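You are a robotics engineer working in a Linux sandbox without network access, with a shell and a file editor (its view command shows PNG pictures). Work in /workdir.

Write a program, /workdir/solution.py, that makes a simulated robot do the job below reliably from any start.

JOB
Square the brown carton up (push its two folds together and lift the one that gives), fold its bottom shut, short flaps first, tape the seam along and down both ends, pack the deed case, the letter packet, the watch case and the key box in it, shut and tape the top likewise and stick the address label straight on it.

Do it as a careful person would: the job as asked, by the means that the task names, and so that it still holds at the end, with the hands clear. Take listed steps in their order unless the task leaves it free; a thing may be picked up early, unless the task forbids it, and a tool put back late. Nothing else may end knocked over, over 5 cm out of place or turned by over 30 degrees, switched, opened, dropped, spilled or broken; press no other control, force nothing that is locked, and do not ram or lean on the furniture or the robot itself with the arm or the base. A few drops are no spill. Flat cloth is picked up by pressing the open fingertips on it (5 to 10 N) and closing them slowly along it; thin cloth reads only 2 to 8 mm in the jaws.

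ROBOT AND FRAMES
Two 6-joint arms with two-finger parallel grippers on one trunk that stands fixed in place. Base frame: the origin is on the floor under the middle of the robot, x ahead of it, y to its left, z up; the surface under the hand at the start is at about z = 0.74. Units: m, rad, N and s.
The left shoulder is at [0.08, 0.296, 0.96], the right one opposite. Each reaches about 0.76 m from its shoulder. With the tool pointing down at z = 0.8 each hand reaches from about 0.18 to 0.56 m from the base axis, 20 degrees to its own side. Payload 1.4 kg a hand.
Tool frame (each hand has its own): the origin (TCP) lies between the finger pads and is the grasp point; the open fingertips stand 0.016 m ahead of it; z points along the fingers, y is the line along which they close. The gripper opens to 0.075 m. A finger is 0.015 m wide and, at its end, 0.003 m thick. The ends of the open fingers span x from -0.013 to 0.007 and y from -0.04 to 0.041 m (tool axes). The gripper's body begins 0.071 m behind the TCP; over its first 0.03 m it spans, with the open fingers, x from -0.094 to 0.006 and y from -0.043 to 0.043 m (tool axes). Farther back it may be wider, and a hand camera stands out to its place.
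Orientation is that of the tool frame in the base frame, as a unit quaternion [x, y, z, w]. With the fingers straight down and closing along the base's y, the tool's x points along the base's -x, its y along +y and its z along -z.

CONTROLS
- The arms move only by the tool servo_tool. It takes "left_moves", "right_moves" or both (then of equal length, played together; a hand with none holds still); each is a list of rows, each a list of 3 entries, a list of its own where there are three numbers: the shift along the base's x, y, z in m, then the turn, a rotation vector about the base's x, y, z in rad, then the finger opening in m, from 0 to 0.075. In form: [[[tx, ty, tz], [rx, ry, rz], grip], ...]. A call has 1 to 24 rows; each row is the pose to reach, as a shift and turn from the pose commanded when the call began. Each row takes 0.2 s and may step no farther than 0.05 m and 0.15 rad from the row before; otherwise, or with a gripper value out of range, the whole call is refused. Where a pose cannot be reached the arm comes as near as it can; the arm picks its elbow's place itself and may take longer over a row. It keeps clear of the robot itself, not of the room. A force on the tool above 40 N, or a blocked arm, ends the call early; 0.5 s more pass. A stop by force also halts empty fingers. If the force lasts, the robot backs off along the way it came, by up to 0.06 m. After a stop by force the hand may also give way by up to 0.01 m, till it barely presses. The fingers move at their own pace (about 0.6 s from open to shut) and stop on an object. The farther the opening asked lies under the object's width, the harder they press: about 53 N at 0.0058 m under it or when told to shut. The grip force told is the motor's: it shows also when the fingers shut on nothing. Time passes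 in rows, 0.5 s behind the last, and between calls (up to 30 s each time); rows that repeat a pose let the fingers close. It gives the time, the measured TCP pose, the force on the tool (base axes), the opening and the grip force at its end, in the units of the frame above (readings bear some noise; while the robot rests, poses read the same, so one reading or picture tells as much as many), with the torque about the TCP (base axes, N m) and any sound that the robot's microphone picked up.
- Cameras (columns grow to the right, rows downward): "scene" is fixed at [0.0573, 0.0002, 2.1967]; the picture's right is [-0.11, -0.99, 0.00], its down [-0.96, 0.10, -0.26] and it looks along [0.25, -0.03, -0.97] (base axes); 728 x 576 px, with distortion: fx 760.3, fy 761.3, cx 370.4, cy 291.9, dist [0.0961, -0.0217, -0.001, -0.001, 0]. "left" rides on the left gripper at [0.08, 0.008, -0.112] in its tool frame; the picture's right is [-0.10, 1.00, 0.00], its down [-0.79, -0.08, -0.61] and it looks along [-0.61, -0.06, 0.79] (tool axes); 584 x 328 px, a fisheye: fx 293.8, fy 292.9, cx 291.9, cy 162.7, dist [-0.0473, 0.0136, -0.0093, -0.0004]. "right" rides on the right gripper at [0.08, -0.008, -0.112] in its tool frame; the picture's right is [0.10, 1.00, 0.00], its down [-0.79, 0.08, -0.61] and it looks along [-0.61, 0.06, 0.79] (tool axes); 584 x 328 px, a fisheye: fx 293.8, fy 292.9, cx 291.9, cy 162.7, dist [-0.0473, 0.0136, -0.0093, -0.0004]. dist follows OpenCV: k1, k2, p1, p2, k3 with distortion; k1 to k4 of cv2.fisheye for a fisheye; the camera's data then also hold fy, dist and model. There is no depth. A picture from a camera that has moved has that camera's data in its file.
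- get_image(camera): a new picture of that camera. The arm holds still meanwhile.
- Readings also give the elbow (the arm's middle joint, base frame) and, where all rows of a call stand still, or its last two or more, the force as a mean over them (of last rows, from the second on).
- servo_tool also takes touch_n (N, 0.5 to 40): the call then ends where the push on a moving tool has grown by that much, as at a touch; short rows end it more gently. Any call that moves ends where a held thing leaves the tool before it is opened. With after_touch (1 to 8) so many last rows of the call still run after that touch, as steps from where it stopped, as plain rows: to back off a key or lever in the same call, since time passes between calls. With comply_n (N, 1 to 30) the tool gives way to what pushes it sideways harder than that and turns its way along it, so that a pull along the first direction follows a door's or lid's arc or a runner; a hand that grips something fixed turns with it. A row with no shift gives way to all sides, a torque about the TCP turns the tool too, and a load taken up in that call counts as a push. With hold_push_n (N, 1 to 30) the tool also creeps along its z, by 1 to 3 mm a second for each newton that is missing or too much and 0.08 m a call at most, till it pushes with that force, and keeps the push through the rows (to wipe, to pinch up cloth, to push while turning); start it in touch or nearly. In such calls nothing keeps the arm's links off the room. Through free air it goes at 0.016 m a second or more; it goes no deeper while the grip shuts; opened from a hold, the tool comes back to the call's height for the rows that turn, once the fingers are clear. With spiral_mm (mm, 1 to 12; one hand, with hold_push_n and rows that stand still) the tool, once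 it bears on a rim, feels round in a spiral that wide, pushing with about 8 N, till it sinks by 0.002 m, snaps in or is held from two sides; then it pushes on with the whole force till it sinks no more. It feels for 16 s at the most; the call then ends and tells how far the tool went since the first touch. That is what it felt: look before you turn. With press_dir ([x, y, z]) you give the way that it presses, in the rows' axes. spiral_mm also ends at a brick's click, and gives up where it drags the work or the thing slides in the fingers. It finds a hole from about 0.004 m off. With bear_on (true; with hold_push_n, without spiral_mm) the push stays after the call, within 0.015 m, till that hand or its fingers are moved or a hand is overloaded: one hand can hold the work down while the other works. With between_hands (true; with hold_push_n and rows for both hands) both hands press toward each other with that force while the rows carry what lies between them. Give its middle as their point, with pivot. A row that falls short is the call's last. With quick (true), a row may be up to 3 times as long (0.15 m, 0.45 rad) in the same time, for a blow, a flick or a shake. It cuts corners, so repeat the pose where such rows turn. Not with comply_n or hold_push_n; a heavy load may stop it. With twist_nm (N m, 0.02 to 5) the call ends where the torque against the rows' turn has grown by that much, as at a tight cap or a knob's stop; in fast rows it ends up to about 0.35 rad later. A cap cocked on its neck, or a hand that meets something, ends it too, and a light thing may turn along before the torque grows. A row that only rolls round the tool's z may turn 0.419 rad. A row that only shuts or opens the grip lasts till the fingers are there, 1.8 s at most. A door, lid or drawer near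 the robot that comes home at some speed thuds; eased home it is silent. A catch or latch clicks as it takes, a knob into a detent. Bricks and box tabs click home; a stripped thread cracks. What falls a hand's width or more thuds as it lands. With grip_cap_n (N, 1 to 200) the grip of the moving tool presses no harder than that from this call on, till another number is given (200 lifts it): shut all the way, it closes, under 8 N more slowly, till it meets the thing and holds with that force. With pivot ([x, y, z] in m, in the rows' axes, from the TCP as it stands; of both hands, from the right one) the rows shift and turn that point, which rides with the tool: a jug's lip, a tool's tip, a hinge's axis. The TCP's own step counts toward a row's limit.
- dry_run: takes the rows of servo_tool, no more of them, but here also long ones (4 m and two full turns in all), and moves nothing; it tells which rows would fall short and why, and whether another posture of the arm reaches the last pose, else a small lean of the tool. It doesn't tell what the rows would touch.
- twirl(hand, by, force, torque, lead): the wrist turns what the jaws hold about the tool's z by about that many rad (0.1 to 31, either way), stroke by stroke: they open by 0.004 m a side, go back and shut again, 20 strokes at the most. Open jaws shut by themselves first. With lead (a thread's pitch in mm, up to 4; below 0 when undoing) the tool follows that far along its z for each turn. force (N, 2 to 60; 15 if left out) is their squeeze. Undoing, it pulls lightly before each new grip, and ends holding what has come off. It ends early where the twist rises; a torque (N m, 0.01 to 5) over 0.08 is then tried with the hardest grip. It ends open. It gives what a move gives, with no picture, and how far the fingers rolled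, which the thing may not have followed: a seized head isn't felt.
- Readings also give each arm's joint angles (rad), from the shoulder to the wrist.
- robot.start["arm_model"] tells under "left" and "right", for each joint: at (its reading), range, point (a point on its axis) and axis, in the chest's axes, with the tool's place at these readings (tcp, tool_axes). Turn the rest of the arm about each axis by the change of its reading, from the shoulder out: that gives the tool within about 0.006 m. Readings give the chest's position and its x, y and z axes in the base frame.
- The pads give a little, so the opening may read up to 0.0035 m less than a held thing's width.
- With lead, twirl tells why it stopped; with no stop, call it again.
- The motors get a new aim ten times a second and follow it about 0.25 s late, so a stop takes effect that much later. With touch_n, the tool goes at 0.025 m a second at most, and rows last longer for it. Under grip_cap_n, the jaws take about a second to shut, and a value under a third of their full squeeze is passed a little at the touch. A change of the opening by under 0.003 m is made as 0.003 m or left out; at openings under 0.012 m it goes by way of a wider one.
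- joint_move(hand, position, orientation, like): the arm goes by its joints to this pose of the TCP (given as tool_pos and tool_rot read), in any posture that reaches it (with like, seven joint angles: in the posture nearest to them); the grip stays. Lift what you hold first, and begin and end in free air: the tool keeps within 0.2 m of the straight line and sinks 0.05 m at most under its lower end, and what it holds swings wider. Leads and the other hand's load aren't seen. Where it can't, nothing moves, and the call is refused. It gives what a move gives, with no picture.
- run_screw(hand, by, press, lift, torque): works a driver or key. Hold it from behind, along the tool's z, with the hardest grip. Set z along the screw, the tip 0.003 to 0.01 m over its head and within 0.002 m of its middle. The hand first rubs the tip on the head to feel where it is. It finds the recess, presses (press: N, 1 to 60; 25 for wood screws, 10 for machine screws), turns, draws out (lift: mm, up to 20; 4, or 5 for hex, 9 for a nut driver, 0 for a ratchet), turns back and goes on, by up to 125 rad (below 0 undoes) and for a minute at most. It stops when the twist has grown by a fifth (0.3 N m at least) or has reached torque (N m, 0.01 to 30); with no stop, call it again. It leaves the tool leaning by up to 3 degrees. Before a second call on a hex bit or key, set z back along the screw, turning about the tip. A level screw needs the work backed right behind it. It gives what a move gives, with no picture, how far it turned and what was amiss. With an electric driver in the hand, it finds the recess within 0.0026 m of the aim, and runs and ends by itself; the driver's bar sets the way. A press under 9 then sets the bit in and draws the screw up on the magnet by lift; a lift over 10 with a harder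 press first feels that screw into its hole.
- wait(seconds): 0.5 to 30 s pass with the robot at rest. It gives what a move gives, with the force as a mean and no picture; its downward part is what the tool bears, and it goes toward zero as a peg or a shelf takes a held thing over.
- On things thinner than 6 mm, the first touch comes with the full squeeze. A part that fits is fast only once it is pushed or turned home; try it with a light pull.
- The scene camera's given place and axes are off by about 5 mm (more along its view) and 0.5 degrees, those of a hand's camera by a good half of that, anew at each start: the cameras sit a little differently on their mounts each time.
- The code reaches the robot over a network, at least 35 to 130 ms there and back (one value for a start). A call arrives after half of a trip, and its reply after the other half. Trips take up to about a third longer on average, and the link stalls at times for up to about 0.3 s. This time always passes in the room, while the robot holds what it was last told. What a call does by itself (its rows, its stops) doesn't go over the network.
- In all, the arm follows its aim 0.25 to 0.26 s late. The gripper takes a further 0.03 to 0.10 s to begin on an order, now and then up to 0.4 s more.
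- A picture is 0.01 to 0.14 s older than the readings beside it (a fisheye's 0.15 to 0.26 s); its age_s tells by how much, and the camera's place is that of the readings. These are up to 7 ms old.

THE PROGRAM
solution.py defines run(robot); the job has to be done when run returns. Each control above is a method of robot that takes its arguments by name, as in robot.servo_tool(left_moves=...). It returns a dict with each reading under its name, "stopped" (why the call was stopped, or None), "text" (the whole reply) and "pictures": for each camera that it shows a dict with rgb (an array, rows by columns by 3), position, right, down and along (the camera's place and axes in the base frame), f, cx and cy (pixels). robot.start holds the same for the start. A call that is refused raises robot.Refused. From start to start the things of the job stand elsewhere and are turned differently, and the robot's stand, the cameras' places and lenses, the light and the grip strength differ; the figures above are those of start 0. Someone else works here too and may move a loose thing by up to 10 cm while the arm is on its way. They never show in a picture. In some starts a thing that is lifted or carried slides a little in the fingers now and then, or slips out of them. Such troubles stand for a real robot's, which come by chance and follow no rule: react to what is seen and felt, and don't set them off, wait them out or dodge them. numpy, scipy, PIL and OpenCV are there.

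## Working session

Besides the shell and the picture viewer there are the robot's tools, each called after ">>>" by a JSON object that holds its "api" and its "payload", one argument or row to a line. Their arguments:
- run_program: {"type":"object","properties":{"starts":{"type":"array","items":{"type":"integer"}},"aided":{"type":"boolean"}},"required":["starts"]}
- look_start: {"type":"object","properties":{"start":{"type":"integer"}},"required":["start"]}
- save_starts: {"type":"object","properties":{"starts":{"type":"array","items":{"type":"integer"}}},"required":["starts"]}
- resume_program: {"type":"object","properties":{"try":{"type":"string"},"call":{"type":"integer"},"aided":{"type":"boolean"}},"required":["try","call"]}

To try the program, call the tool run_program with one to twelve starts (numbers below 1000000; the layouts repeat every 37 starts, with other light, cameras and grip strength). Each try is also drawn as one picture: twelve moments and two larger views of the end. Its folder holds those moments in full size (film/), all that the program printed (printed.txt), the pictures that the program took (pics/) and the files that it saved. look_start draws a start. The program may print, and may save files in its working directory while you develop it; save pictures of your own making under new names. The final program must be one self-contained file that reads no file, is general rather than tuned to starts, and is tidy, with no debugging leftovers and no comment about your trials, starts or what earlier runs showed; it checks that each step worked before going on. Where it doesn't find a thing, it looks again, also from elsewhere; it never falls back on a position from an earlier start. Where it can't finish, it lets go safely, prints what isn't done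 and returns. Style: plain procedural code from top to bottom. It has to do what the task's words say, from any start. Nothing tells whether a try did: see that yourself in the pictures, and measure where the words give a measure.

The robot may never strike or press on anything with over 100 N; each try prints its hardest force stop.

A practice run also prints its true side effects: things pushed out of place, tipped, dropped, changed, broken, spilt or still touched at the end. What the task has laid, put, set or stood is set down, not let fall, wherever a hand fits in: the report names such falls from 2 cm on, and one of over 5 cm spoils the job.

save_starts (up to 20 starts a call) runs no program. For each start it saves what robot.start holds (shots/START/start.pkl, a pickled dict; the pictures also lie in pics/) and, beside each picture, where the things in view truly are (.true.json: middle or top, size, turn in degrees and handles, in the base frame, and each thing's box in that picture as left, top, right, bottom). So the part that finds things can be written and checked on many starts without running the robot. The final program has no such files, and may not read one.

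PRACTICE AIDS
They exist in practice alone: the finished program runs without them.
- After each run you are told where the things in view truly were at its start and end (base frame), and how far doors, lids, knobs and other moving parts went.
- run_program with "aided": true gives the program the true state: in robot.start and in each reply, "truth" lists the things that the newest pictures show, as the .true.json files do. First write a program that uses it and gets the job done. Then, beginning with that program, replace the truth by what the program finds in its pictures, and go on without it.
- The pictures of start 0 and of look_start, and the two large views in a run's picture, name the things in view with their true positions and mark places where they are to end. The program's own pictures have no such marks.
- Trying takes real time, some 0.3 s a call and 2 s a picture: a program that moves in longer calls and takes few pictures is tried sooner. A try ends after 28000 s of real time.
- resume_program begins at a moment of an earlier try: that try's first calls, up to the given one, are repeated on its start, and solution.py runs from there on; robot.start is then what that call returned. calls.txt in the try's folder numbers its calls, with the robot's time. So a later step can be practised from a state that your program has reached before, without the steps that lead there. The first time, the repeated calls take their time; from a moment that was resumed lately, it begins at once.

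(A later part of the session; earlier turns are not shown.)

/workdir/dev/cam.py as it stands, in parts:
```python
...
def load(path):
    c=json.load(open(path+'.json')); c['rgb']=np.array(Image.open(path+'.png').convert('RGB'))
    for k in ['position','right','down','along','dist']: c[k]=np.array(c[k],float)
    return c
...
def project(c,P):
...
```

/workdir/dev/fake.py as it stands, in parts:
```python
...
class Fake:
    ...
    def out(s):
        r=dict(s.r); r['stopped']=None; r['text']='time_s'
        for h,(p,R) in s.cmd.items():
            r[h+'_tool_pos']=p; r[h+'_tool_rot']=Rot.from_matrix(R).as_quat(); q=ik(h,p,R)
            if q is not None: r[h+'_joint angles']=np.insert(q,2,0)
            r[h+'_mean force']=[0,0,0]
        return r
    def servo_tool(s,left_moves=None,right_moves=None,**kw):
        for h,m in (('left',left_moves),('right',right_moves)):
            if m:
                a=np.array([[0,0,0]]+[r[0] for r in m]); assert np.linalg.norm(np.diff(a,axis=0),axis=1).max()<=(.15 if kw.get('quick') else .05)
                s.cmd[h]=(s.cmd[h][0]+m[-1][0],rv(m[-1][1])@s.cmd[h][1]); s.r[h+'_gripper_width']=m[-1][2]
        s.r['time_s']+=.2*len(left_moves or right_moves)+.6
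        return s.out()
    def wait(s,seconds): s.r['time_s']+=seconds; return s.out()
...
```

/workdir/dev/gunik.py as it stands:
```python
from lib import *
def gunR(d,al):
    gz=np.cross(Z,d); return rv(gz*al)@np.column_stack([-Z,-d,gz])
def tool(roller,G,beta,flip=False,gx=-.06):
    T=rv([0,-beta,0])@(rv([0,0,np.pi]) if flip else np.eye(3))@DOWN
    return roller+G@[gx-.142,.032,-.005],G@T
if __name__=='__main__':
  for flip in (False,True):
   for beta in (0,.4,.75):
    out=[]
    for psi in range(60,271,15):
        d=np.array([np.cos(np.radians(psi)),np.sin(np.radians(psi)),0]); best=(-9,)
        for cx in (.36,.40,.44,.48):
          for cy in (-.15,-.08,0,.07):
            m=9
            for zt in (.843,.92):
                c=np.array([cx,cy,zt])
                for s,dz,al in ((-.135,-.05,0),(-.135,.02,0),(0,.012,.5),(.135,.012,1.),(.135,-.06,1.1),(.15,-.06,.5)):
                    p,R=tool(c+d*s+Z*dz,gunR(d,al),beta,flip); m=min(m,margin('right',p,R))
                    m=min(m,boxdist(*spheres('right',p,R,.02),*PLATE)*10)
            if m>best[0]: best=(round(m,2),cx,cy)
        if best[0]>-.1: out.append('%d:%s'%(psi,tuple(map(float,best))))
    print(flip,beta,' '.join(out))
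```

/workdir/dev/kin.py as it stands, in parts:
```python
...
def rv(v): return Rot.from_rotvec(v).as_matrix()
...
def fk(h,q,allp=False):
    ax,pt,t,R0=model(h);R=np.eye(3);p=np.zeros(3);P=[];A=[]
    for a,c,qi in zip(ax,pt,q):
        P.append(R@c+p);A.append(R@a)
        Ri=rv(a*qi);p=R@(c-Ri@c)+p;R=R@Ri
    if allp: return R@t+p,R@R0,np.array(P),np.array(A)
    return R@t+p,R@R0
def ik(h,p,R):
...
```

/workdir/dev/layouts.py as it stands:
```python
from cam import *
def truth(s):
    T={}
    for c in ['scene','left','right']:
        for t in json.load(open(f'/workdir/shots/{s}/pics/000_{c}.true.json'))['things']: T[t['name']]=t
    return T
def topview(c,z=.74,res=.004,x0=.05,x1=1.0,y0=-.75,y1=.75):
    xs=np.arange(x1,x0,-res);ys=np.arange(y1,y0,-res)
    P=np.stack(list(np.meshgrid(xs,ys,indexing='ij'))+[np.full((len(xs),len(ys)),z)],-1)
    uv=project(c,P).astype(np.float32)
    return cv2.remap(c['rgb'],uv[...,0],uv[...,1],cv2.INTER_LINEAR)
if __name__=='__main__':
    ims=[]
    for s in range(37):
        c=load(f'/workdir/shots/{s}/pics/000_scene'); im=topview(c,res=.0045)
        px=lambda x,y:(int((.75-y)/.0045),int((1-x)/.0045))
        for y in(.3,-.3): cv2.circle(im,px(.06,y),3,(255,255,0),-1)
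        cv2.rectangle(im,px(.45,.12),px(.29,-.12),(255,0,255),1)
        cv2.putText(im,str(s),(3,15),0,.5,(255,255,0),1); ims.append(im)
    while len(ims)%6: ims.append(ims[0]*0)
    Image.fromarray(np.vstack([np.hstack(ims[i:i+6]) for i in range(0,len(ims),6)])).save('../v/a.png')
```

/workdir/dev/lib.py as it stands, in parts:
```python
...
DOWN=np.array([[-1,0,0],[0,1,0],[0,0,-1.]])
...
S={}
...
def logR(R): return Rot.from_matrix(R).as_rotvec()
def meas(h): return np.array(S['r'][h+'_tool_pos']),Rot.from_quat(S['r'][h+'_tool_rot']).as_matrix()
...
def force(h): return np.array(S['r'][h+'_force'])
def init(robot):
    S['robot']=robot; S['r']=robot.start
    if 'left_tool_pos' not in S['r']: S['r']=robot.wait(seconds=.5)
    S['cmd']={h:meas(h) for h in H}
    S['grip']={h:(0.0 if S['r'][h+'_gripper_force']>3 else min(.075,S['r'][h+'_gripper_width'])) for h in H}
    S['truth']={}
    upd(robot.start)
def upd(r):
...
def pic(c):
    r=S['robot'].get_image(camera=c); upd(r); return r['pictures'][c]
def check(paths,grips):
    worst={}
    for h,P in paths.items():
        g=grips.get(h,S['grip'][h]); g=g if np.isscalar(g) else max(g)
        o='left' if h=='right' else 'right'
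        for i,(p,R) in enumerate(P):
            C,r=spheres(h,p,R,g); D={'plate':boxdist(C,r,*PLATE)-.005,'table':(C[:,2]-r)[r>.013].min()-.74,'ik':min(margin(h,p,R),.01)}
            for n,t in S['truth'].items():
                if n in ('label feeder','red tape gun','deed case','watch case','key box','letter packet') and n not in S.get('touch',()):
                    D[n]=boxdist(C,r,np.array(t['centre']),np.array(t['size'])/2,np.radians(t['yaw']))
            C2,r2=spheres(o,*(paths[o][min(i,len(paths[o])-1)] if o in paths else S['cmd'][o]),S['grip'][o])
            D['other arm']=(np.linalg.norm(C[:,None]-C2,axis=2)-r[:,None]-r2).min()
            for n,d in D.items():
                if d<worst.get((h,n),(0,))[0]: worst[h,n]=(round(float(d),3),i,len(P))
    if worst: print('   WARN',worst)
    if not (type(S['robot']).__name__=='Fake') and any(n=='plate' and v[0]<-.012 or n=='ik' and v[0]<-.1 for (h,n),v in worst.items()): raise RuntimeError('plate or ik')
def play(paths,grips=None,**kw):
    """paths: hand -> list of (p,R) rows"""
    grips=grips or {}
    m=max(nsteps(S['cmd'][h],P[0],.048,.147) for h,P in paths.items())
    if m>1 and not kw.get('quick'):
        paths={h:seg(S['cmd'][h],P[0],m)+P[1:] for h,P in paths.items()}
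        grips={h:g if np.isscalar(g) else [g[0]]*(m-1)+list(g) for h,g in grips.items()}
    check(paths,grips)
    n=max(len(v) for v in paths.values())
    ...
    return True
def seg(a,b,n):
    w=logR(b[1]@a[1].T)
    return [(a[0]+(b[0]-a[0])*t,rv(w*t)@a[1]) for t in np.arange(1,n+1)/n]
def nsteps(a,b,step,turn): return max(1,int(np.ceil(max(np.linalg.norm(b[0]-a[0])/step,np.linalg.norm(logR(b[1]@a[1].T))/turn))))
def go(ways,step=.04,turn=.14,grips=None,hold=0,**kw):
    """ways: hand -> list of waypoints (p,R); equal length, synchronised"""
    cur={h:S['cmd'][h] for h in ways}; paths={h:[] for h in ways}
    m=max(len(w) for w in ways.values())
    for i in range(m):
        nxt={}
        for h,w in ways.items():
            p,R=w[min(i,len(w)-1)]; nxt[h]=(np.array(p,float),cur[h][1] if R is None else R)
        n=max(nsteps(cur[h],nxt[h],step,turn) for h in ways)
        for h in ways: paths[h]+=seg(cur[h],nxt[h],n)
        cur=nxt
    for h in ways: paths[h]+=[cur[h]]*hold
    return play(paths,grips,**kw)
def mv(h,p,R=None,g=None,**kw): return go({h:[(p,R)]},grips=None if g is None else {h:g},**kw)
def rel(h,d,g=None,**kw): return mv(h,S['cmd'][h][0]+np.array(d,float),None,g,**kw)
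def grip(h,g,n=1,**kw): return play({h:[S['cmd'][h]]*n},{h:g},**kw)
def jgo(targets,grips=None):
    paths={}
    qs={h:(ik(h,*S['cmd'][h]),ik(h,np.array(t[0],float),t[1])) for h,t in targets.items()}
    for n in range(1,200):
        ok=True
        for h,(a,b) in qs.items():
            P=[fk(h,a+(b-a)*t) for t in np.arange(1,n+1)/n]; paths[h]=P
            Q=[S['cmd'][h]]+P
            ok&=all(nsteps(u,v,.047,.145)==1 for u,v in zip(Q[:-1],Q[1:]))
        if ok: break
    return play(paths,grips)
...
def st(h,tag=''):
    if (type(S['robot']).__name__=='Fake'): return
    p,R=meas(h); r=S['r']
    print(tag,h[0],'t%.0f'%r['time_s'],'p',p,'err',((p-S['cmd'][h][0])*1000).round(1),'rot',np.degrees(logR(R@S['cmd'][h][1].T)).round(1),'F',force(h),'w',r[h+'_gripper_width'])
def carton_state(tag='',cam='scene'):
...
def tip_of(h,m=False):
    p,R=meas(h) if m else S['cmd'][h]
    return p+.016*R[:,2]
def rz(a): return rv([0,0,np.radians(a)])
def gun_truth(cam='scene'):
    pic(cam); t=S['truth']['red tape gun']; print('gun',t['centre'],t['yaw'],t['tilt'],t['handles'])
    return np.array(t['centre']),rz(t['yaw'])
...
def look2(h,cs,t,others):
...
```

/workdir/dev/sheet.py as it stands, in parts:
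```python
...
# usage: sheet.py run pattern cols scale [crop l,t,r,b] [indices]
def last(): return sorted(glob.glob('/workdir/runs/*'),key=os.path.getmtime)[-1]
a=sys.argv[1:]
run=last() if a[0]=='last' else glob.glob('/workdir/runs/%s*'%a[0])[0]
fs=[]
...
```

View /workdir/v/a.png

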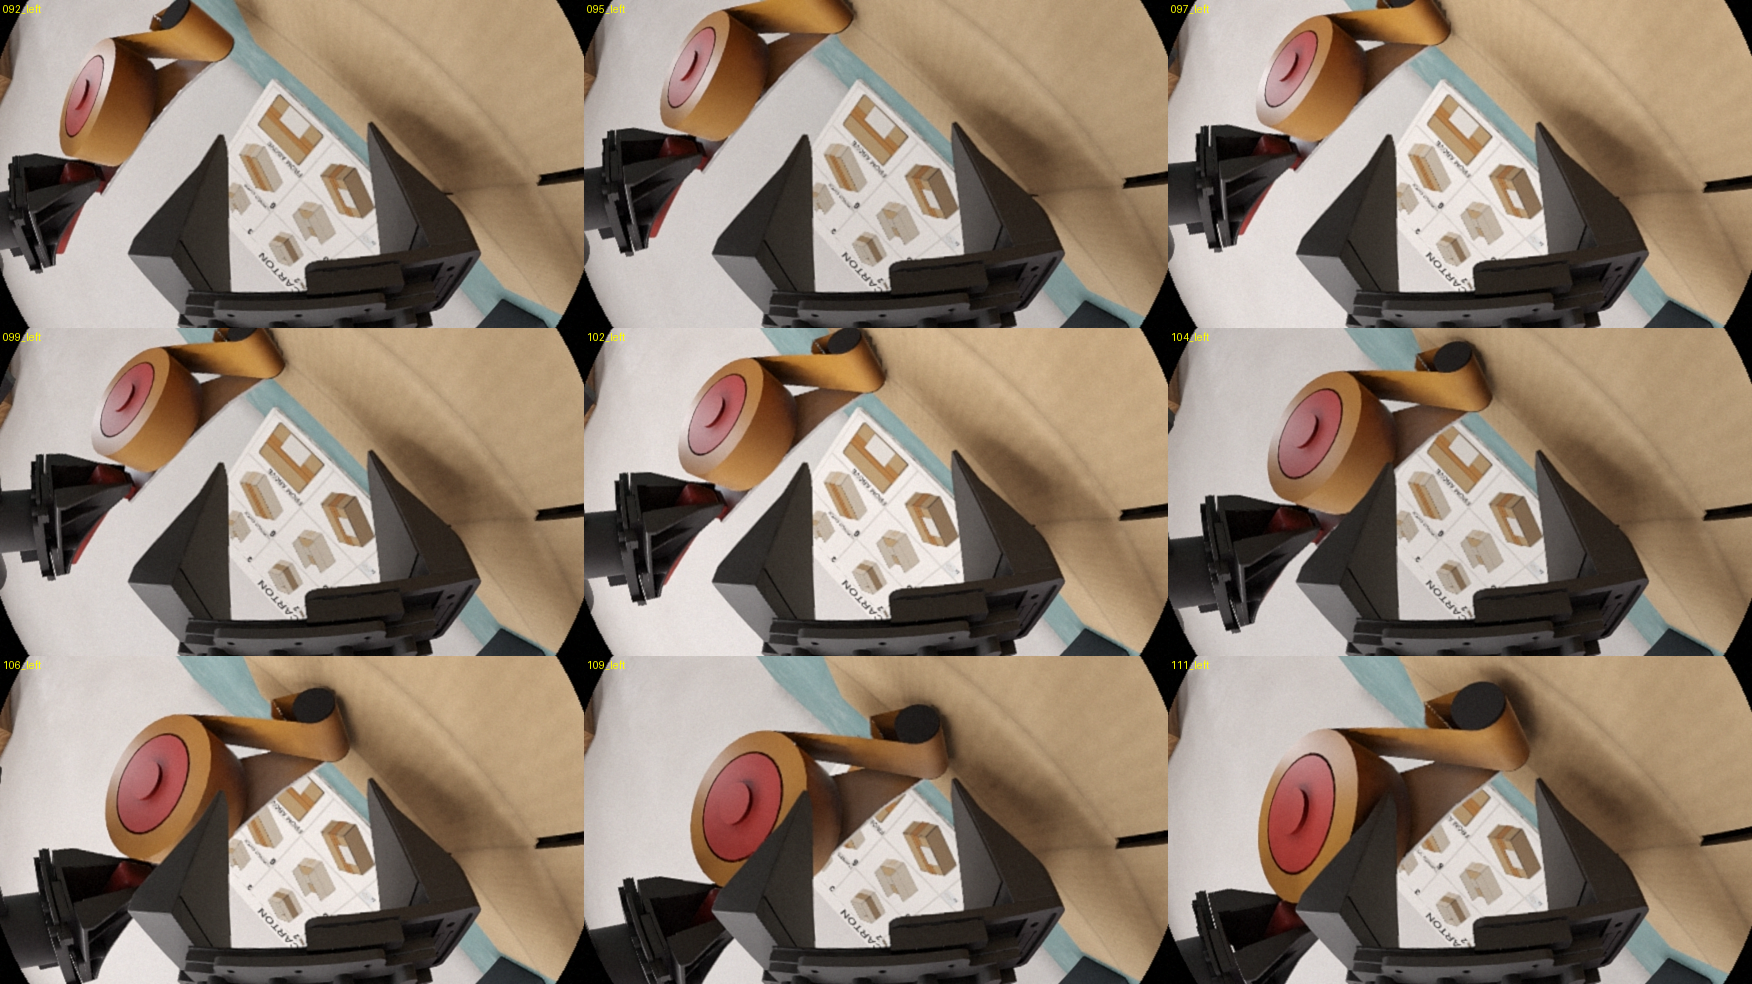

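```bash
cd /workdir/dev; cat > aim.py <<'E'
import sys,glob,os
from cam import *
def aim(c,t,span=.2,w=560,h=420):
    t=np.array(t,float); z=t-c['position']; D=np.linalg.norm(z); z/=D
    up=np.array([0,0,1.]) if abs(z[2])<.9 else np.array([1.,0,0])
    x=np.cross(z,up); x/=np.linalg.norm(x); y=np.cross(z,x)
    u,v=np.meshgrid((np.arange(w)-w/2)*span/w,(np.arange(h)-h/2)*span/w)
    uv=project(c,t+u[...,None]*x+v[...,None]*y).astype(np.float32)
    return cv2.remap(c['rgb'],uv[...,0],uv[...,1],cv2.INTER_CUBIC)
def sheet(ims,cols,out='/workdir/v/a.png'):
    while len(ims)%cols: ims.append(ims[0]*0)
    Image.fromarray(np.vstack([np.hstack(ims[i:i+cols]) for i in range(0,len(ims),cols)])).save(out)
if __name__=='__main__':
    a=sys.argv[1:]
    run=sorted(glob.glob('/workdir/runs/*'),key=os.path.getmtime)[-1] if a[0]=='last' else glob.glob('/workdir/runs/%s*'%a[0])[0]
    fs=sorted(sum([glob.glob(run+'/pics/*%s.png'%k) for k in a[1].split(',')],[]),key=lambda f:int(os.path.basename(f).split('_')[0]))
    fs=eval('fs[%s]'%a[2]) if ':' in a[2] else [fs[int(i)] for i in a[2].split(',')]
    T=eval(a[3]); T=T if np.ndim(T)==2 else [T]*len(fs); ims=[]
    w=int(a[6]) if len(a)>6 else 500
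    for f,t in zip(fs,T):
        im=aim(load(f[:-4]),t,float(a[4]),w,w*3//4); cv2.putText(im,os.path.basename(f)[:-4],(3,12),0,.4,(255,0,255),1); ims.append(im)
    sheet(ims,int(a[5]))
E
python aim.py last left -3,-2,-1 "[[.44,-.165,.78],[.43,-.14,.78],[.42,-.13,.78]]" .14 3 560
```

```text
(no output)
```

View /workdir/v/a.png

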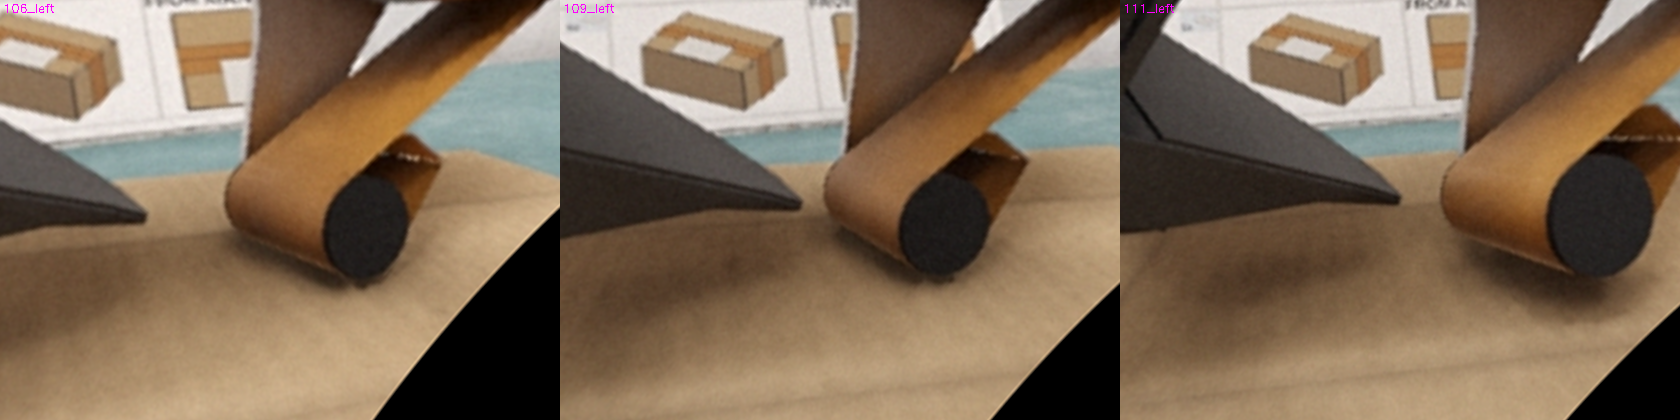

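```bash
cd /workdir; cat dev/calglob2.py; grep -n "def " dev/calglob.py; grep -rh "commanded pose" runs/*/printed.txt | sort | uniq -c | cut -c1-420 | head
```

```text
from calglob import *
data,E=pickle.load(open(sys.argv[1]+'.m','rb'))
EN=np.array([np.r_[e[2],0] for e in E])
def camof(d,dq,mount):
    p0,R0=fk(d['h'],d['q']);p1,R1=fk(d['h'],d['q']+dq); dR=R1@R0.T; c=dict(d['c'])
    c['position']=d['p']+p1-p0+dR@(c['position']-d['p']+d['R']@mount[:3]); Rc=dR@rv(d['R']@mount[3:])@camR(c); c['right'],c['down'],c['along']=Rc.T
    return c
for h in ['left','right']:
  D=[d for d in data if d['h']==h and len(d['m'][0])>60]
  for name,feat in [('off',lambda d:[np.ones(6)]),('off+g',lambda d:[np.ones(6),d['g']]),('off+sg',lambda d:[np.ones(6),np.tanh(d['g']/.03)]),('off+dir',lambda d:[np.ones(6),np.sign(d['q']-d['q0'])]),('off+q',lambda d:[np.ones(6),d['q']-[.5,.5,1.5,1,1.57,0]]),('off+g+sg',lambda d:[np.ones(6),d['g'],np.tanh(d['g']/.03)])]:
    k=len(feat(D[0])); F=[np.array(feat(d)) for d in D]
    def res(x):
        o=[]
        for d,f in zip(D,F):
            PP,NN,TT,II=d['m']; c=camof(d,(x[6:6+6*k].reshape(k,6)*f).sum(0),x[:6])
            o.append(((project(c,PP+EN[II]*x[6+6*k:][II,None])-TT)*NN).sum(1)[::2])
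        return np.concatenate(o+[x[:3]/.003,x[3:6]/.005,x[6:6+6*k]/.03,x[6+6*k:]/.001])
    r=least_squares(res,np.zeros(6+6*k+len(E)),loss='soft_l1',f_scale=.5,x_scale=.01,max_nfev=15)
    print(h,len(D),name,'med %.2f p90 %.2f'%(np.median(abs(r.fun)),np.percentile(abs(r.fun),90)),'mount',r.x[:3]*1000,np.degrees(r.x[3:6])); print(np.degrees(r.x[6:6+6*k]).reshape(k,6))
  print(r.x[6+6*k:]*1000)
9:def chroma(c):
11:def table_col(cs):
14:def grav(h,q):
17:def measure(d,C,t0,edges,rng):
37:def carton_edges(cx,cy):
      1    STOP stopped in row 1 (right hand): the force on the tool passed its limit at 40 N (the readings are from after the stop); the commanded pose is now the me
      1    STOP stopped in row 2 (left hand): the force on the tool changed by as much as was asked; the commanded pose now lies on the row's line, as far along as th
      1    STOP stopped in row 2 (left hand): the force on the tool passed its limit at 40 N (the readings are from after the stop); the commanded pose is now the mea
      2    STOP stopped in row 3 (right hand): the force on the tool changed by as much as was asked; the commanded pose now lies on the row's line, as far along as t
      2    STOP stopped in row 4 (left hand): the force on the tool changed by as much as was asked; the commanded pose now lies on the row's line, as far along as th
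      2    STOP stopped in row 4 (right hand): the force on the tool changed by as much as was asked; the commanded pose now lies on the row's line, as far along as t
      1    STOP stopped in row 5 (right hand): the held thing left the tool; the commanded pose is now the measured one
      1    STOP stopped in row 6 (right hand): the force on the tool changed by as much as was asked; the commanded pose now lies on the row's line, as far along as t
      1    STOP stopped in row 8 (right hand): the force on the tool passed its limit at 47 N (the readings are from after the stop); the commanded pose is now the me
      1 stopped in row 11 (left hand): the force on the tool changed by as much as was asked; the commanded pose now lies on the row's line, as far along as the tool got stopped in row 11 (left hand): the force on the tool changed by as much as was asked; the commanded pose now lies on the row's line, as far along as the tool got
```

```bash
cd /workdir; cat dev/calglob.py | head -70; cat runs/018_start35/pics/111_left.json; ls runs/018_start35 runs/018_start35/pics | tail -32 | tr '\n' ' '
```

```text
import pickle,sys
from cam import *
from kin import *
from lib import logR,unit
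from calfit import moved,model_edges
from scipy.optimize import least_squares
from scipy.ndimage import map_coordinates,gaussian_filter
np.set_printoptions(precision=2,suppress=True,linewidth=200)
def chroma(c):
    L=np.log(cv2.GaussianBlur(c['rgb'].astype(np.float32),(0,0),.6)+6); return np.dstack([L[...,0]-L[...,1],L[...,2]-L[...,1],L[...,1]])
def table_col(cs):
    A=np.concatenate([chroma(c).reshape(-1,3) for c in cs]); A=A[A[:,2]>np.log(80)]
    t=np.percentile(A[:,0],8); return np.median(A[abs(A[:,0]-t)<.04],0)
def grav(h,q):
    p,R,P,A=fk(h,q,True); M=[(p+R@[-.035,0,-.10],.7,6),(P[4],.4,4),((P[2]+P[3])/2,1.,3),((P[1]+P[2])/2,1.4,2)]
    return np.array([sum(a@np.cross(com-c,[0,0,-9.81*m]) for com,m,k in M if i<k) for i,(a,c) in enumerate(zip(A,P))])
def measure(d,C,t0,edges,rng):
    PP=[];NN=[];TT=[];II=[]
    f=np.hypot(C[...,0]-t0[0],C[...,1]-t0[1]); V=C[...,2]
    lin=np.exp(C[...,2]); g=((C[...,0]-t0[0])*.73-(C[...,1]-t0[1])*.68)
    for ie,(a,b,n,zt,zb,kind) in enumerate(edges):
        m=max(3,int(np.linalg.norm(b-a)/(.004 if kind==0 else .015))); P=np.linspace(a,b,m)
        z=zb if (d['position'][:2]-a)@n>0 else zt
        if z is None: continue
        P=np.c_[P,np.full(m,z)]; P=P[unit(d['along'])@((P-d['position'])/np.linalg.norm(P-d['position'],axis=1)[:,None]).T>.5]; m=len(P)
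        if m==0: continue
        u=project(d,P); t=project(d,P+np.r_[unit(b-a),0]*.001)-u; t/=np.linalg.norm(t,axis=1)[:,None]
        nn=np.c_[-t[:,1],t[:,0]]; nn*=np.sign(((project(d,P+np.r_[n,0]*.001)-u)*nn).sum(1))[:,None]
        k=np.arange(-rng-3,rng+3.01,.25); q=u[:,None]+k[None,:,None]*nn[:,None]
        S=lambda I,cv:map_coordinates(I,[q[...,1],q[...,0]],order=1,cval=cv)
        F=S(f,.15); B=S(V,0); Gm=S(g,0)
        if kind==0: ok=(Gm[:,:-24]>.3)&(F[:,24:]<.09)&(B[:,24:]>3.9); G=(F[:,8:-16]-F[:,16:-8])*ok
        else: ok=(F[:,:-24]<.08)&(F[:,24:]>.15)&(Gm[:,24:]<.3)&(B[:,24:]>4.3); G=(F[:,16:-8]-F[:,8:-16])*ok
        j=G.argmax(1); ok=G.max(1)>.05
        PP.append(P[ok]);NN.append(nn[ok]);TT.append(q[np.arange(m),j+12][ok]);II.append(np.full(ok.sum(),ie))
    return tuple(map(np.concatenate,(PP,NN,TT,II)))
def carton_edges(cx,cy):
    E=[e+(0,) for e in model_edges(cx,cy)]
    for s in(-1,1):
        E+=[(np.array([cx+s*.125,cy+y]),np.array([cx+s*.055,cy+y]),np.array([0,sg*1.]),zt,zb,0) for y,sg,zt,zb in[(-.277,-1,.753,.7465),(.117,1,.7465,.7402)]]
    return E
if __name__=='__main__':
    out,T,sc=pickle.load(open(sys.argv[1],'rb')); cx,cy=float(sys.argv[2]),float(sys.argv[3])
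    E=carton_edges(cx,cy); data=[]
    for h in ['left','right']:
        O=[o for o in out if o[0]==h]; t0=table_col([o[4] for o in O]); print(t0)
        for _,q,q0,(p,R),c in O:
            C=chroma(c); v=np.zeros(6)
            for rng in [26,14,7,4,3]:
                PP,NN,TT,II=measure(moved(c,v),C,t0,E,rng)
                v=least_squares(lambda v:np.r_[((project(moved(c,v),PP)-TT)*NN).sum(1),v[:3]*(rng*15),v[3:]*3],v,loss='soft_l1',f_scale=.5).x
            data.append(dict(h=h,q=q,q0=q0,p=p,R=R,c={k:x for k,x in c.items() if k!='rgb'},m=(PP,NN,TT,II),g=grav(h,q),v=v))
    pickle.dump((data,E),open(sys.argv[1]+'.m','wb'))
{"position": [0.2763, -0.1203, 0.8265], "right": [0.0882, 0.6546, -0.7508], "down": [0.1076, 0.7432, 0.6604], "along": [0.9903, -0.1391, -0.0049], "f": 293.8, "cx": 291.9, "cy": 162.7, "fy": 292.9, "dist": [-0.0473, 0.0136, -0.0093, -0.0004], "model": "fisheye", "age_s": 0.227}runs/018_start35: calls.txt film film.png pics printed.txt solution.py  runs/018_start35/pics: 092_left.json 092_left.png 093_scene.json 093_scene.png 095_left.json 095_left.png 097_left.json 097_left.png 099_left.json 099_left.png 102_left.json 102_left.png 104_left.json 104_left.png 106_left.json 106_left.png 109_left.json 109_left.png 111_left.json 111_left.png 112_scene.json 112_scene.png 
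```

```bash
cd /workdir/dev; python - <<'E'
s=open('lib.py').read()
old=s[s.index("def play("):s.index("def seg(")]
new='''STIFF=np.array([80,80,80,10,10,10.])
def torques(h,q,loads):
    p,R,P,A=fk(h,q,True)
    return sum((np.einsum('ij,ij->i',A,np.cross(p+R@at-P,f)) for at,f in loads),np.zeros(6))
def command(h,pose):
    """pose: (p,R) or (p,R,push): the true pose wanted and the force to put out at S['point'][h]"""
    q=ik(h,pose[0]-S['shift'][h],pose[1])
    if q is None: return pose[0],pose[1]
    loads=list(S['load'][h])
    if len(pose)>2: loads.append((S['point'][h],-np.asarray(pose[2],float)))
    return fk(h,q-S['offset'][h]-torques(h,q,loads)/STIFF+S['trim'][h])
def actual(h):
    q=ik(h,*meas(h)); p,R=fk(h,q+S['offset'][h]); return p+S['shift'][h],R
def felt(h):
    """force put out at the point, from the joints' deflection"""
    q=ik(h,*meas(h)); tau=(q-ik(h,*S['sent'][h])+S['trim'][h])*STIFF-torques(h,q,S['load'][h])
    J=np.array([torques(h,q,[(S['point'][h],e)]) for e in np.eye(3)]).T; w=1/np.array([.5,.5,.5,.08,.08,.08])
    return -np.linalg.lstsq(J*w[:,None],tau*w,rcond=None)[0]
def play(paths,grips=None,**kw):
    """paths: hand -> list of (p,R[,push]) rows"""
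    grips=dict(grips or {}); check(paths,grips)
    n=max(len(v) for v in paths.values()); rows={h:[] for h in paths}; cur={h:S['sent'][h] for h in paths}
    for i in range(n):
        nxt={h:command(h,P[min(i,len(P)-1)]) for h,P in paths.items()}
        m=1 if kw.get('quick') else max(nsteps(cur[h],nxt[h],.048,.147) for h in paths)
        for h in paths:
            g=grips.get(h,S['grip'][h]); g=g if np.isscalar(g) else g[min(i,len(g)-1)]
            rows[h]+=[(p,R,g) for p,R in seg(cur[h],nxt[h],m)]
        cur=nxt
    n=len(rows[h]); edges=np.linspace(0,n,-(-n//24)+1).round().astype(int)
    for a,b in zip(edges[:-1],edges[1:]):
        args={h+'_moves':[[(p-S['sent'][h][0]).tolist(),logR(R@S['sent'][h][1].T).tolist(),float(g)] for p,R,g in rows[h][a:b]] for h in paths}
        S['r']=r=S['robot'].servo_tool(**args,**kw)
        for h in paths: S['sent'][h]=rows[h][b-1][:2]; S['grip'][h]=rows[h][b-1][2]
        if r['stopped']:
            for h in paths: S['sent'][h]=meas(h); S['cmd'][h]=actual(h)
            print('   STOP',r['stopped'][:110]); return False
        extra=[l for l in r['text'].split('\\n') if 'stops so far' not in l and not l.startswith(('time_s','left_','right_','chest','left joints','right joints'))]
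        if extra:
            print('   NOTE',extra)
            for h in paths:
                if any(l.startswith(h+' hand out of reach') for l in extra): S['sent'][h]=meas(h)
    for h,P in paths.items(): S['cmd'][h]=P[-1]
    return True
'''
s=s.replace(old,new)
s=s.replace("    S['truth']={}\n","    S['truth']={}; S['sent']=dict(S['cmd'])\n    for k,v in dict(shift=np.zeros(3),offset=np.zeros(6),trim=np.zeros(6),load=[],point=np.array([0,0,.016])).items(): S[k]={h:v for h in H}\n")
s=s.replace("for i,(p,R) in enumerate(P):","for i,(p,R,*_) in enumerate(P):").replace("if o in paths else S['cmd'][o]),S['grip'][o])","if o in paths else S['cmd'][o])[:2],S['grip'][o])")
s=s.replace("""    return [(a[0]+(b[0]-a[0])*t,rv(w*t)@a[1]) for t in np.arange(1,n+1)/n]""","""    if len(a)==len(b)==2: return [(a[0]+(b[0]-a[0])*t,rv(w*t)@a[1]) for t in np.arange(1,n+1)/n]
    fa,fb=[np.array(x[2],float) if len(x)>2 else np.zeros(3) for x in (a,b)]
    return [(a[0]+(b[0]-a[0])*t,rv(w*t)@a[1],fa+(fb-fa)*t) for t in np.arange(1,n+1)/n]""")
s=s.replace("p,R=w[min(i,len(w)-1)]; nxt[h]=(np.array(p,float),cur[h][1] if R is None else R)","p,R,*f=w[min(i,len(w)-1)]; nxt[h]=(np.array(p,float),cur[h][1] if R is None else R,*f)")
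s=s.replace("def mv(h,p,R=None,g=None,**kw): return go({h:[(p,R)]}","def mv(h,p,R=None,f=None,g=None,**kw): return go({h:[(p,R) if f is None else (p,R,f)]}")
s=s.replace("np.array(d,float),None,g,**kw)","np.array(d,float),None,*S['cmd'][h][2:],g=g,**kw)")
s=s.replace("ik(h,*S['cmd'][h]),ik","ik(h,*S['cmd'][h][:2]),ik")
s=s.replace("    p,R=meas(h); r=S['r']\n    print(tag,h[0],'t%.0f'%r['time_s'],'p',p,","    p,R=actual(h); r=S['r']\n    print(tag,h[0],'t%.0f'%r['time_s'],'p',p.round(3),").replace("'F',force(h),'w'","'F',force(h),'felt',felt(h).round(1),'w'")
s=s.replace("p,R=meas(h) if m else S['cmd'][h]\n","p,R=actual(h) if m else S['cmd'][h][:2]\n")
open('lib.py','w').write(s)
E
cd ..; awk '$2>70 && $2<82' runs/018_start35/calls.txt; cat > solution.py <<'E'
import sys; sys.path.insert(0,'/workdir/dev')
from lib import *
from gunik import gunR
def run(robot):
    init(robot); S['touch']=['red tape gun']
    h='right'; beta=.45
    T=rv([0,-beta,0])@rz(180)@DOWN; off=np.array([-.036,-.017,-.002])
    S['load'][h]=[(T.T@([.022,.004,0]-off),[0,0,-4.55])]; S['point'][h]=T.T@([.142,-.049,0]-off)
    d=rz(105)@X
    def P(roller,al,f=0): G=gunR(d,al); return np.array(roller)+G@(off-[.142,-.049,0]),G@T,-Z*f
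    def show(tag):
        st(h,tag); pic('left'); t=S['truth']['red tape gun']; p,R=actual(h)
        print('    roller',(p+R@S['point'][h]).round(3),'truth',t['centre'],t['handles'],t['tilt'])
    rel('left',[-.1,.05,.08])
    rel(h,[0,-.03,.12],step=.02); a=np.array([.46,-.24,0])
    jgo({h:P(a+Z*.82,0)})
    look2('left',[[.27,-.17,.83],[.27,-.12,.83],[.27,-.08,.84],[.3,-.03,.84]],[.445,-.19,.79],[P(a+Z*.76+d*s,al)[:2] for s,al in ((0,0),(.06,0),(.04,.5))]); show('upright')
    mv(h,*P(a+Z*.765,0),step=.01)
    for f in (5,12,20):
        go({h:[P(a+Z*.765,0,f),P(a+Z*.765+d*.05,0,f)]},step=.006); show('f %d'%f)
        go({h:[P(a+Z*.785+d*.05,0),P(a+Z*.785,0),P(a+Z*.765,0)]},step=.01)
    for al in (.5,):
        go({h:[P(a+Z*.785-d*.03,al),P(a+Z*.765-d*.03,al),P(a+Z*.765-d*.03,al,8),P(a+Z*.765+d*.03,al,8)]},step=.006,turn=.08); show('al %.1f'%al)
E
python dev/fake.py 35 .52,.12,.86 .39,-.09,.805 | grep 'WARN\|look'
```

```text
74 73.3 s servo_tool
75 78.8 s servo_tool
76 78.8 s get_image
77 78.9 s get_image
78 80.3 s servo_tool
79 80.4 s get_image
look 0.12 [ 0.3  -0.03  0.84]
```

```bash
cd /workdir; mkdir -p dev/ck; cat >> dev/lib.py <<'E'
import pickle,os
def mark(name):
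    if type(S['robot']).__name__=='Fake': return
    S['r']=S['robot'].wait(seconds=.5)
    pickle.dump({k:v for k,v in S.items() if k not in('robot','r')},open('/workdir/dev/ck/%s.pkl'%name,'wb'))
    open('/workdir/dev/ck/%s.txt'%name,'w').write('%s %.1f'%(os.getcwd(),S['r']['time_s']))
def restore(name):
    S.update(pickle.load(open('/workdir/dev/ck/%s.pkl'%name,'rb')))
    if type(S['robot']).__name__=='Fake': S['robot'].cmd=dict(S['sent']); S['r']=S['robot'].out()
E
cat > dev/ck.py <<'E'
import sys,glob,os
for n in sys.argv[1:] or [os.path.basename(f)[:-4] for f in sorted(glob.glob('/workdir/dev/ck/*.txt'),key=os.path.getmtime)[-12:]]:
    d,t=open('/workdir/dev/ck/%s.txt'%n).read().split()
    L=[l.split() for l in open(d+'/calls.txt') if 'wait' in l]
    print(n,os.path.basename(d),min(L,key=lambda l:abs(float(l[1])-float(t))))
E
python - <<'E'
s=open('solution.py').read()
s=s.replace("""    S['load'][h]=[(T.T@([.022,.004,0]-off),[0,0,-4.55])]; S['point']""","""    g1,G1=np.array([.424,-.106,.782]),rz(-56)
    p=g1+G1@[-.038,-.015,-.004]; R=G1@T
    jgo({h:(p-R[:,2]*.08,R)},{h:.05}); mv(h,p,step=.015); grip(h,0)
    S['load'][h]=[(T.T@([.022,.004,0]-off),[0,0,-4.55])]; S['point']""")
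s=s.replace("    rel('left',[-.1,.05,.08])\n","").replace("a=np.array([.46,-.24,0])","a=np.array([.46,-.24,0]); st(h,'lifted'); gun_truth()").replace("show('upright')","show('upright'); mark('gunup')")
open('solution.py','w').write(s)
E
python dev/fake.py 35 .38,.3,.97 .365,-.05,.87 | grep 'WARN\|look'
```

```text
look 0.12 [ 0.3  -0.03  0.84]
```

>>> {"api": "resume_program", "payload": {
  "try": "016_start35",
  "call": 23,
  "aided": true
}}

```text
start 35: the program ran to its end; ended at 66 s after 22 calls; force stops 0; side effects: cp gun is still touched; picture: runs/019_start35/film.png
truly, at the start (base frame, m): deed case middle [0.458, -0.566, 0.758], turned 143.0 degrees; brown carton inside top [0.38, -0.01, 0.823], turned -90.0 degrees; letter packet middle [0.309, 0.277, 0.752], turned -116.0 degrees; watch case middle [0.428, 0.403, 0.756], turned -21.0 degrees; key box middle [0.417, 0.224, 0.753], turned -23.0 degrees; address label middle [0.54, 0.23, 0.815], turned -90.0 degrees; brown carton left bottom flap middle [0.338, 0.03, 0.748], turned to 0.0 degrees (shut 90.0, open 0.0); red tape gun middle [0.454, -0.398, 0.769], turned 5.0 degrees; brown carton front bottom flap middle [0.334, -0.01, 0.742], turned to 0.0 degrees (shut 90.0, open 0.0); brown carton left wall middle [0.425, 0.03, 0.748], turned to 2.0 degrees (shut 90.0, open 0.0); brown carton right bottom flap middle [0.338, -0.21, 0.745], turned to -0.0 degrees (shut 90.0, open 0.0); brown carton left top flap middle [0.512, 0.03, 0.748], turned to 0.0 degrees (shut 90.0, open 0.0); label feeder middle [0.566, 0.23, 0.777], turned -90.0 degrees; brown carton back bottom flap middle [0.334, -0.17, 0.751], turned to 0.0 degrees (shut 90.0, open 0.0); brown carton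 front top flap middle [0.516, -0.01, 0.742], turned to 0.0 degrees (shut 90.0, open 0.0); brown carton back wall middle [0.425, -0.17, 0.751], turned to 178.0 degrees (shut 90.0, open 0.0)
truly, at the end (base frame, m): brown carton middle [0.426, -0.01, 0.743], turned -91.0 degrees; deed case middle [0.458, -0.566, 0.758], turned 143.0 degrees; brown carton inside top [0.381, -0.01, 0.824], turned -91.0 degrees; letter packet middle [0.309, 0.277, 0.752], turned -116.0 degrees; watch case middle [0.428, 0.403, 0.756], turned -21.0 degrees; key box middle [0.417, 0.224, 0.753], turned -23.0 degrees; address label middle [0.54, 0.23, 0.815], turned -90.0 degrees; red tape gun middle [0.421, -0.196, 0.883], turned -133.0 degrees; brown carton back wall middle [0.423, -0.17, 0.751], turned to 178.0 degrees (shut 90.0, open 0.0); brown carton back bottom flap middle [0.332, -0.169, 0.751], turned to 0.0 degrees (shut 90.0, open 0.0); brown carton front bottom flap middle [0.334, -0.009, 0.743], turned to 0.4 degrees (shut 90.0, open 0.0); brown carton back top flap middle [0.514, -0.171, 0.751], turned to 0.1 degrees (shut 90.0, open 0.0); brown carton left wall middle [0.426, 0.03, 0.749], turned to 2.0 degrees (shut 90.0, open 0.0); brown carton front top flap middle [0.517, -0.012, 0.743], turned to -0.0 degrees (shut 90.0, open 0.0); brown carton left bottom flap middle [0.339, 0.031, 0.75], turned to -0.0 degrees (shut 90.0, open 0.0); brown carton left top flap middle [0.514, 0.029, 0.749], turned to 0.1 degrees (shut 90.0, open 0.0)
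truly, parts that move: brown carton left bottom flap turns from 90 (shut) to 0 (open) degrees: 0 at the start, 0 to 0.1 on the way, -0 at the end; brown carton front bottom flap turns from 90 (shut) to 0 (open) degrees: 0 at the start, 0 to 0.4 on the way, 0.4 at the end; brown carton left wall turns from 90 (shut) to 0 (open) degrees: 2 at the start, 2 to 2 on the way, 2 at the end; brown carton right bottom flap turns from 90 (shut) to 0 (open) degrees: -0 at the start, -0 to -0 on the way, -0 at the end; brown carton left top flap turns from 90 (shut) to 0 (open) degrees: 0 at the start, 0 to 0.1 on the way, 0.1 at the end; brown carton back bottom flap turns from 90 (shut) to 0 (open) degrees: 0 at the start, 0 to 0 on the way, 0 at the end; brown carton front top flap turns from 90 (shut) to 0 (open) degrees: 0 at the start, 0 to 0 on the way, -0 at the end; brown carton back wall turns from 90 (shut) to 0 (open) degrees: 178 at the start, 178 to 178 on the way, 178 at the end
   WARN {('right', 'other arm'): (-0.011, 3, 4)}
   NOTE ['right hand out of reach, approached as far as the arm can: row 4 (row 4: the arm would meet the other arm; short by 0.003 m and 0.052 rad)']
lifted r t30 p [ 0.395 -0.113  0.905] err [ 5.1 -0.2  7.4] rot [-0.3 -1.9  0.1] F [ 0.   0.3 -4.4] felt [ 0.1 -0.8 -1.2] w 0.022
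gun [0.437, -0.137, 0.907] -54.0 6 [[0.369, -0.071, 0.902]]
look 0.12 [ 0.3  -0.03  0.84]
upright r t38 p [ 0.477 -0.271  1.018] err [ 7.2 -0.2 19.9] rot [-0.1 -3.4 -0. ] F [ 0.9 -0.2 -3.5] felt [ 1.9  1.  -4.4] w 0.022
    roller [ 0.478 -0.241  0.84 ] truth [0.485, -0.288, 0.963] [[0.486, -0.269, 1.056]] 86
f 5 r t43 p [ 0.469 -0.226  0.958] err [11.7 -4.1 14.8] rot [-0.6 -3.8 -0.9] F [-0.3 -1.   6.1] felt [-2.2  0.1 -4.1] w 0.022
    roller [ 0.471 -0.198  0.779] truth [0.478, -0.249, 0.906] [[0.479, -0.227, 0.999]] 86
f 12 r t49 p [ 0.469 -0.235  0.948] err [ 11.8 -13.3   4.7] rot [-4.1 -4.1 -1.8] F [-0.6 -2.8 17.8] felt [-8.8 -0.1 -2.2] w 0.022
    roller [ 0.472 -0.218  0.768] truth [0.482, -0.26, 0.908] [[0.485, -0.232, 0.999]] 84
f 20 r t56 p [ 0.439 -0.242  0.896] err [-18.6 -19.5 -47. ] rot [-7.   7.1 -0.8] F [ 4.9 -1.6 33.4] felt [-8.8 -0.4 -1.2] w 0.0226
    roller [ 0.407 -0.233  0.718] truth [0.434, -0.268, 0.875] [[0.492, -0.231, 0.941]] 45
al 0.5 r t66 p [ 0.424 -0.157  0.907] err [-14.8  -2.1 -29.7] rot [0.1 6.9 0.6] F [-1.  -0.9 -3.8] felt [ 2.2 -1.  -5. ] w 0.022
    roller [ 0.417 -0.213  0.735] truth [0.421, -0.196, 0.883] [[0.465, -0.128, 0.932]] 51
```

```bash
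cd /workdir/dev; python aim.py last left -5: "[.45,-.2,.80]" .26 3 500
```

```text
(no output)
```

View /workdir/v/a.png

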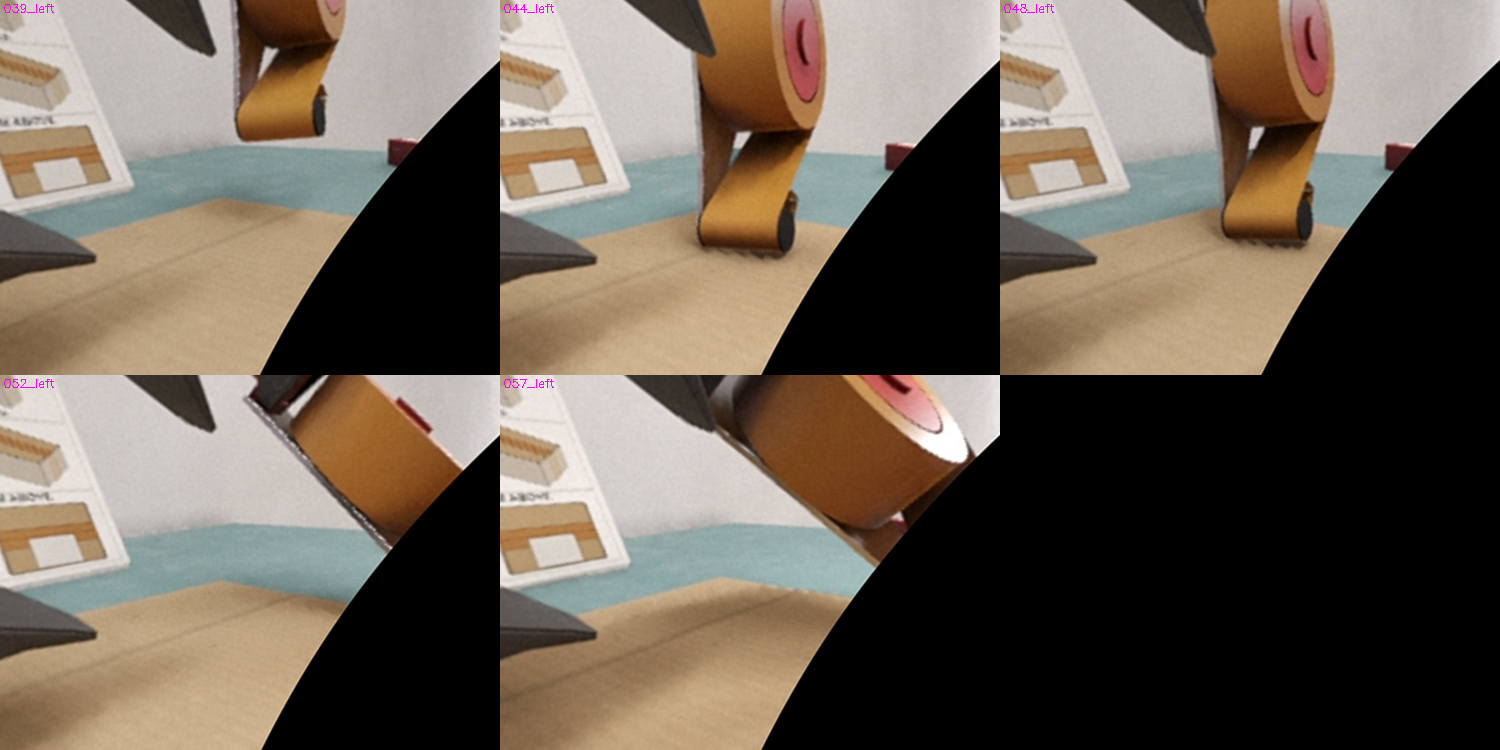

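```bash
cd /workdir/dev; cat > /tmp/a.py <<'E'
import sys; sys.path.insert(0,'/workdir/dev')
from layouts import *
from kin import *
def carton(T):
    if 'brown carton' in T: t=T['brown carton']; return np.array(t['centre'][:2]),t['yaw']
    t=T['brown carton inside']; a=np.radians(t['yaw']+90); return np.array(t['top'][:2])+.045*np.array([np.cos(a),np.sin(a)]),t['yaw']
ims=[]
for s in range(37):
    T=truth(s); c=load(f'/workdir/shots/{s}/pics/000_scene'); res=.0042; im=topview(c,res=res,x0=.08,x1=.92,y0=-.65,y1=.62)
    px=lambda p:(int((.62-p[1])/res),int((.92-p[0])/res))
    try: m,yaw=carton(T)
    except KeyError: print(s,'?'); continue
    R=rv([0,0,np.radians(yaw+90)])[:2,:2]; A=m+R@[0,.12]; C=m+R@[0,-.28]
    cv2.polylines(im,[np.array([px(m+R@v) for v in([.131,.12],[.131,-.28],[-.131,-.28],[-.131,.12])])],True,(255,255,0),1)
    for n,t in T.items():
        if 'size' in t and len(t['size'])==3 and 'carton' not in n:
            Q=rv([0,0,np.radians(t['yaw'])])[:2,:2]; a,b=np.array(t['size'][:2])/2
            cv2.polylines(im,[np.array([px(t['centre'][:2]+Q@v) for v in([a,b],[a,-b],[-a,-b],[-a,b])])],True,(255,0,255),1)
    cv2.rectangle(im,px((.50,.04)),px((.34,-.20)),(0,255,0),1)
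    cv2.putText(im,str(s),(3,15),0,.5,(255,0,0),2); ims.append(im)
    print(s,A.round(2),C.round(2),int(yaw+90),end=' | ')
while len(ims)%6: ims.append(ims[0]*0)
Image.fromarray(np.vstack([np.hstack(ims[i:i+6]) for i in range(0,len(ims),6)])).save('/workdir/v/a.png')
E
python /tmp/a.py
```

```text
0 [0.38 0.22] [ 0.49 -0.17] 16 | 1 [0.47 0.19] [ 0.38 -0.2 ] -12 | 2 [0.5  0.16] [ 0.4  -0.23] -14 | 3 [0.48 0.16] [ 0.48 -0.24] 0 | 4 [0.48 0.16] [ 0.48 -0.24] 0 | 5 [0.29 0.16] [ 0.41 -0.22] 17 | 6 [0.45 0.11] [ 0.58 -0.27] 18 | 7 [0.44 0.26] [ 0.58 -0.11] 21 | 8 [0.52 0.32] [ 0.43 -0.07] -13 | 9 [0.4  0.12] [ 0.57 -0.24] 26 | 10 [0.33 0.29] [ 0.36 -0.11] 4 | 11 [0.36 0.29] [ 0.4  -0.11] 6 | 12 [0.42 0.11] [ 0.42 -0.29] 0 | 13 [0.38 0.21] [ 0.38 -0.19] 0 | 14 [0.41 0.15] [ 0.37 -0.25] -6 | 15 [0.52 0.26] [ 0.52 -0.14] 0 | 16 [0.34 0.27] [ 0.35 -0.13] 1 | 17 [0.35 0.14] [ 0.33 -0.26] -3 | 18 [0.52 0.21] [ 0.52 -0.19] 0 | 19 [0.46 0.24] [ 0.43 -0.16] -4 | 20 [0.34 0.17] [ 0.46 -0.22] 17 | 21 [0.48 0.26] [ 0.48 -0.14] 0 | 22 [0.32 0.34] [ 0.42 -0.05] 15 | 23 [0.62 0.22] [ 0.42 -0.12] -31 | 24 [0.51 0.31] [ 0.42 -0.08] -14 | 25 [0.49 0.16] [ 0.5  -0.24] 2 | 26 [0.43 0.15] [ 0.41 -0.25] -3 | 27 [0.56 0.4 ] [0.42 0.02] -20 | 28 [0.35 0.19] [ 0.37 -0.21] 3 | 29 [0.47 0.17] [ 0.41 -0.23] -9 | 30 [0.5  0.19] [ 0.43 -0.2 ] -11 | 31 [0.43 0.22] [ 0.44 -0.18] 1 | 32 [0.29 0.19] [ 0.41 -0.2 ] 17 | 33 [0.45 0.08] [ 0.47 -0.32] 3 | 34 [0.48 0.21] [ 0.48 -0.19] 0 | 35 [0.42 0.11] [ 0.42 -0.29] 0 | 36 [0.46 0.28] [ 0.39 -0.11] -10 | 
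```

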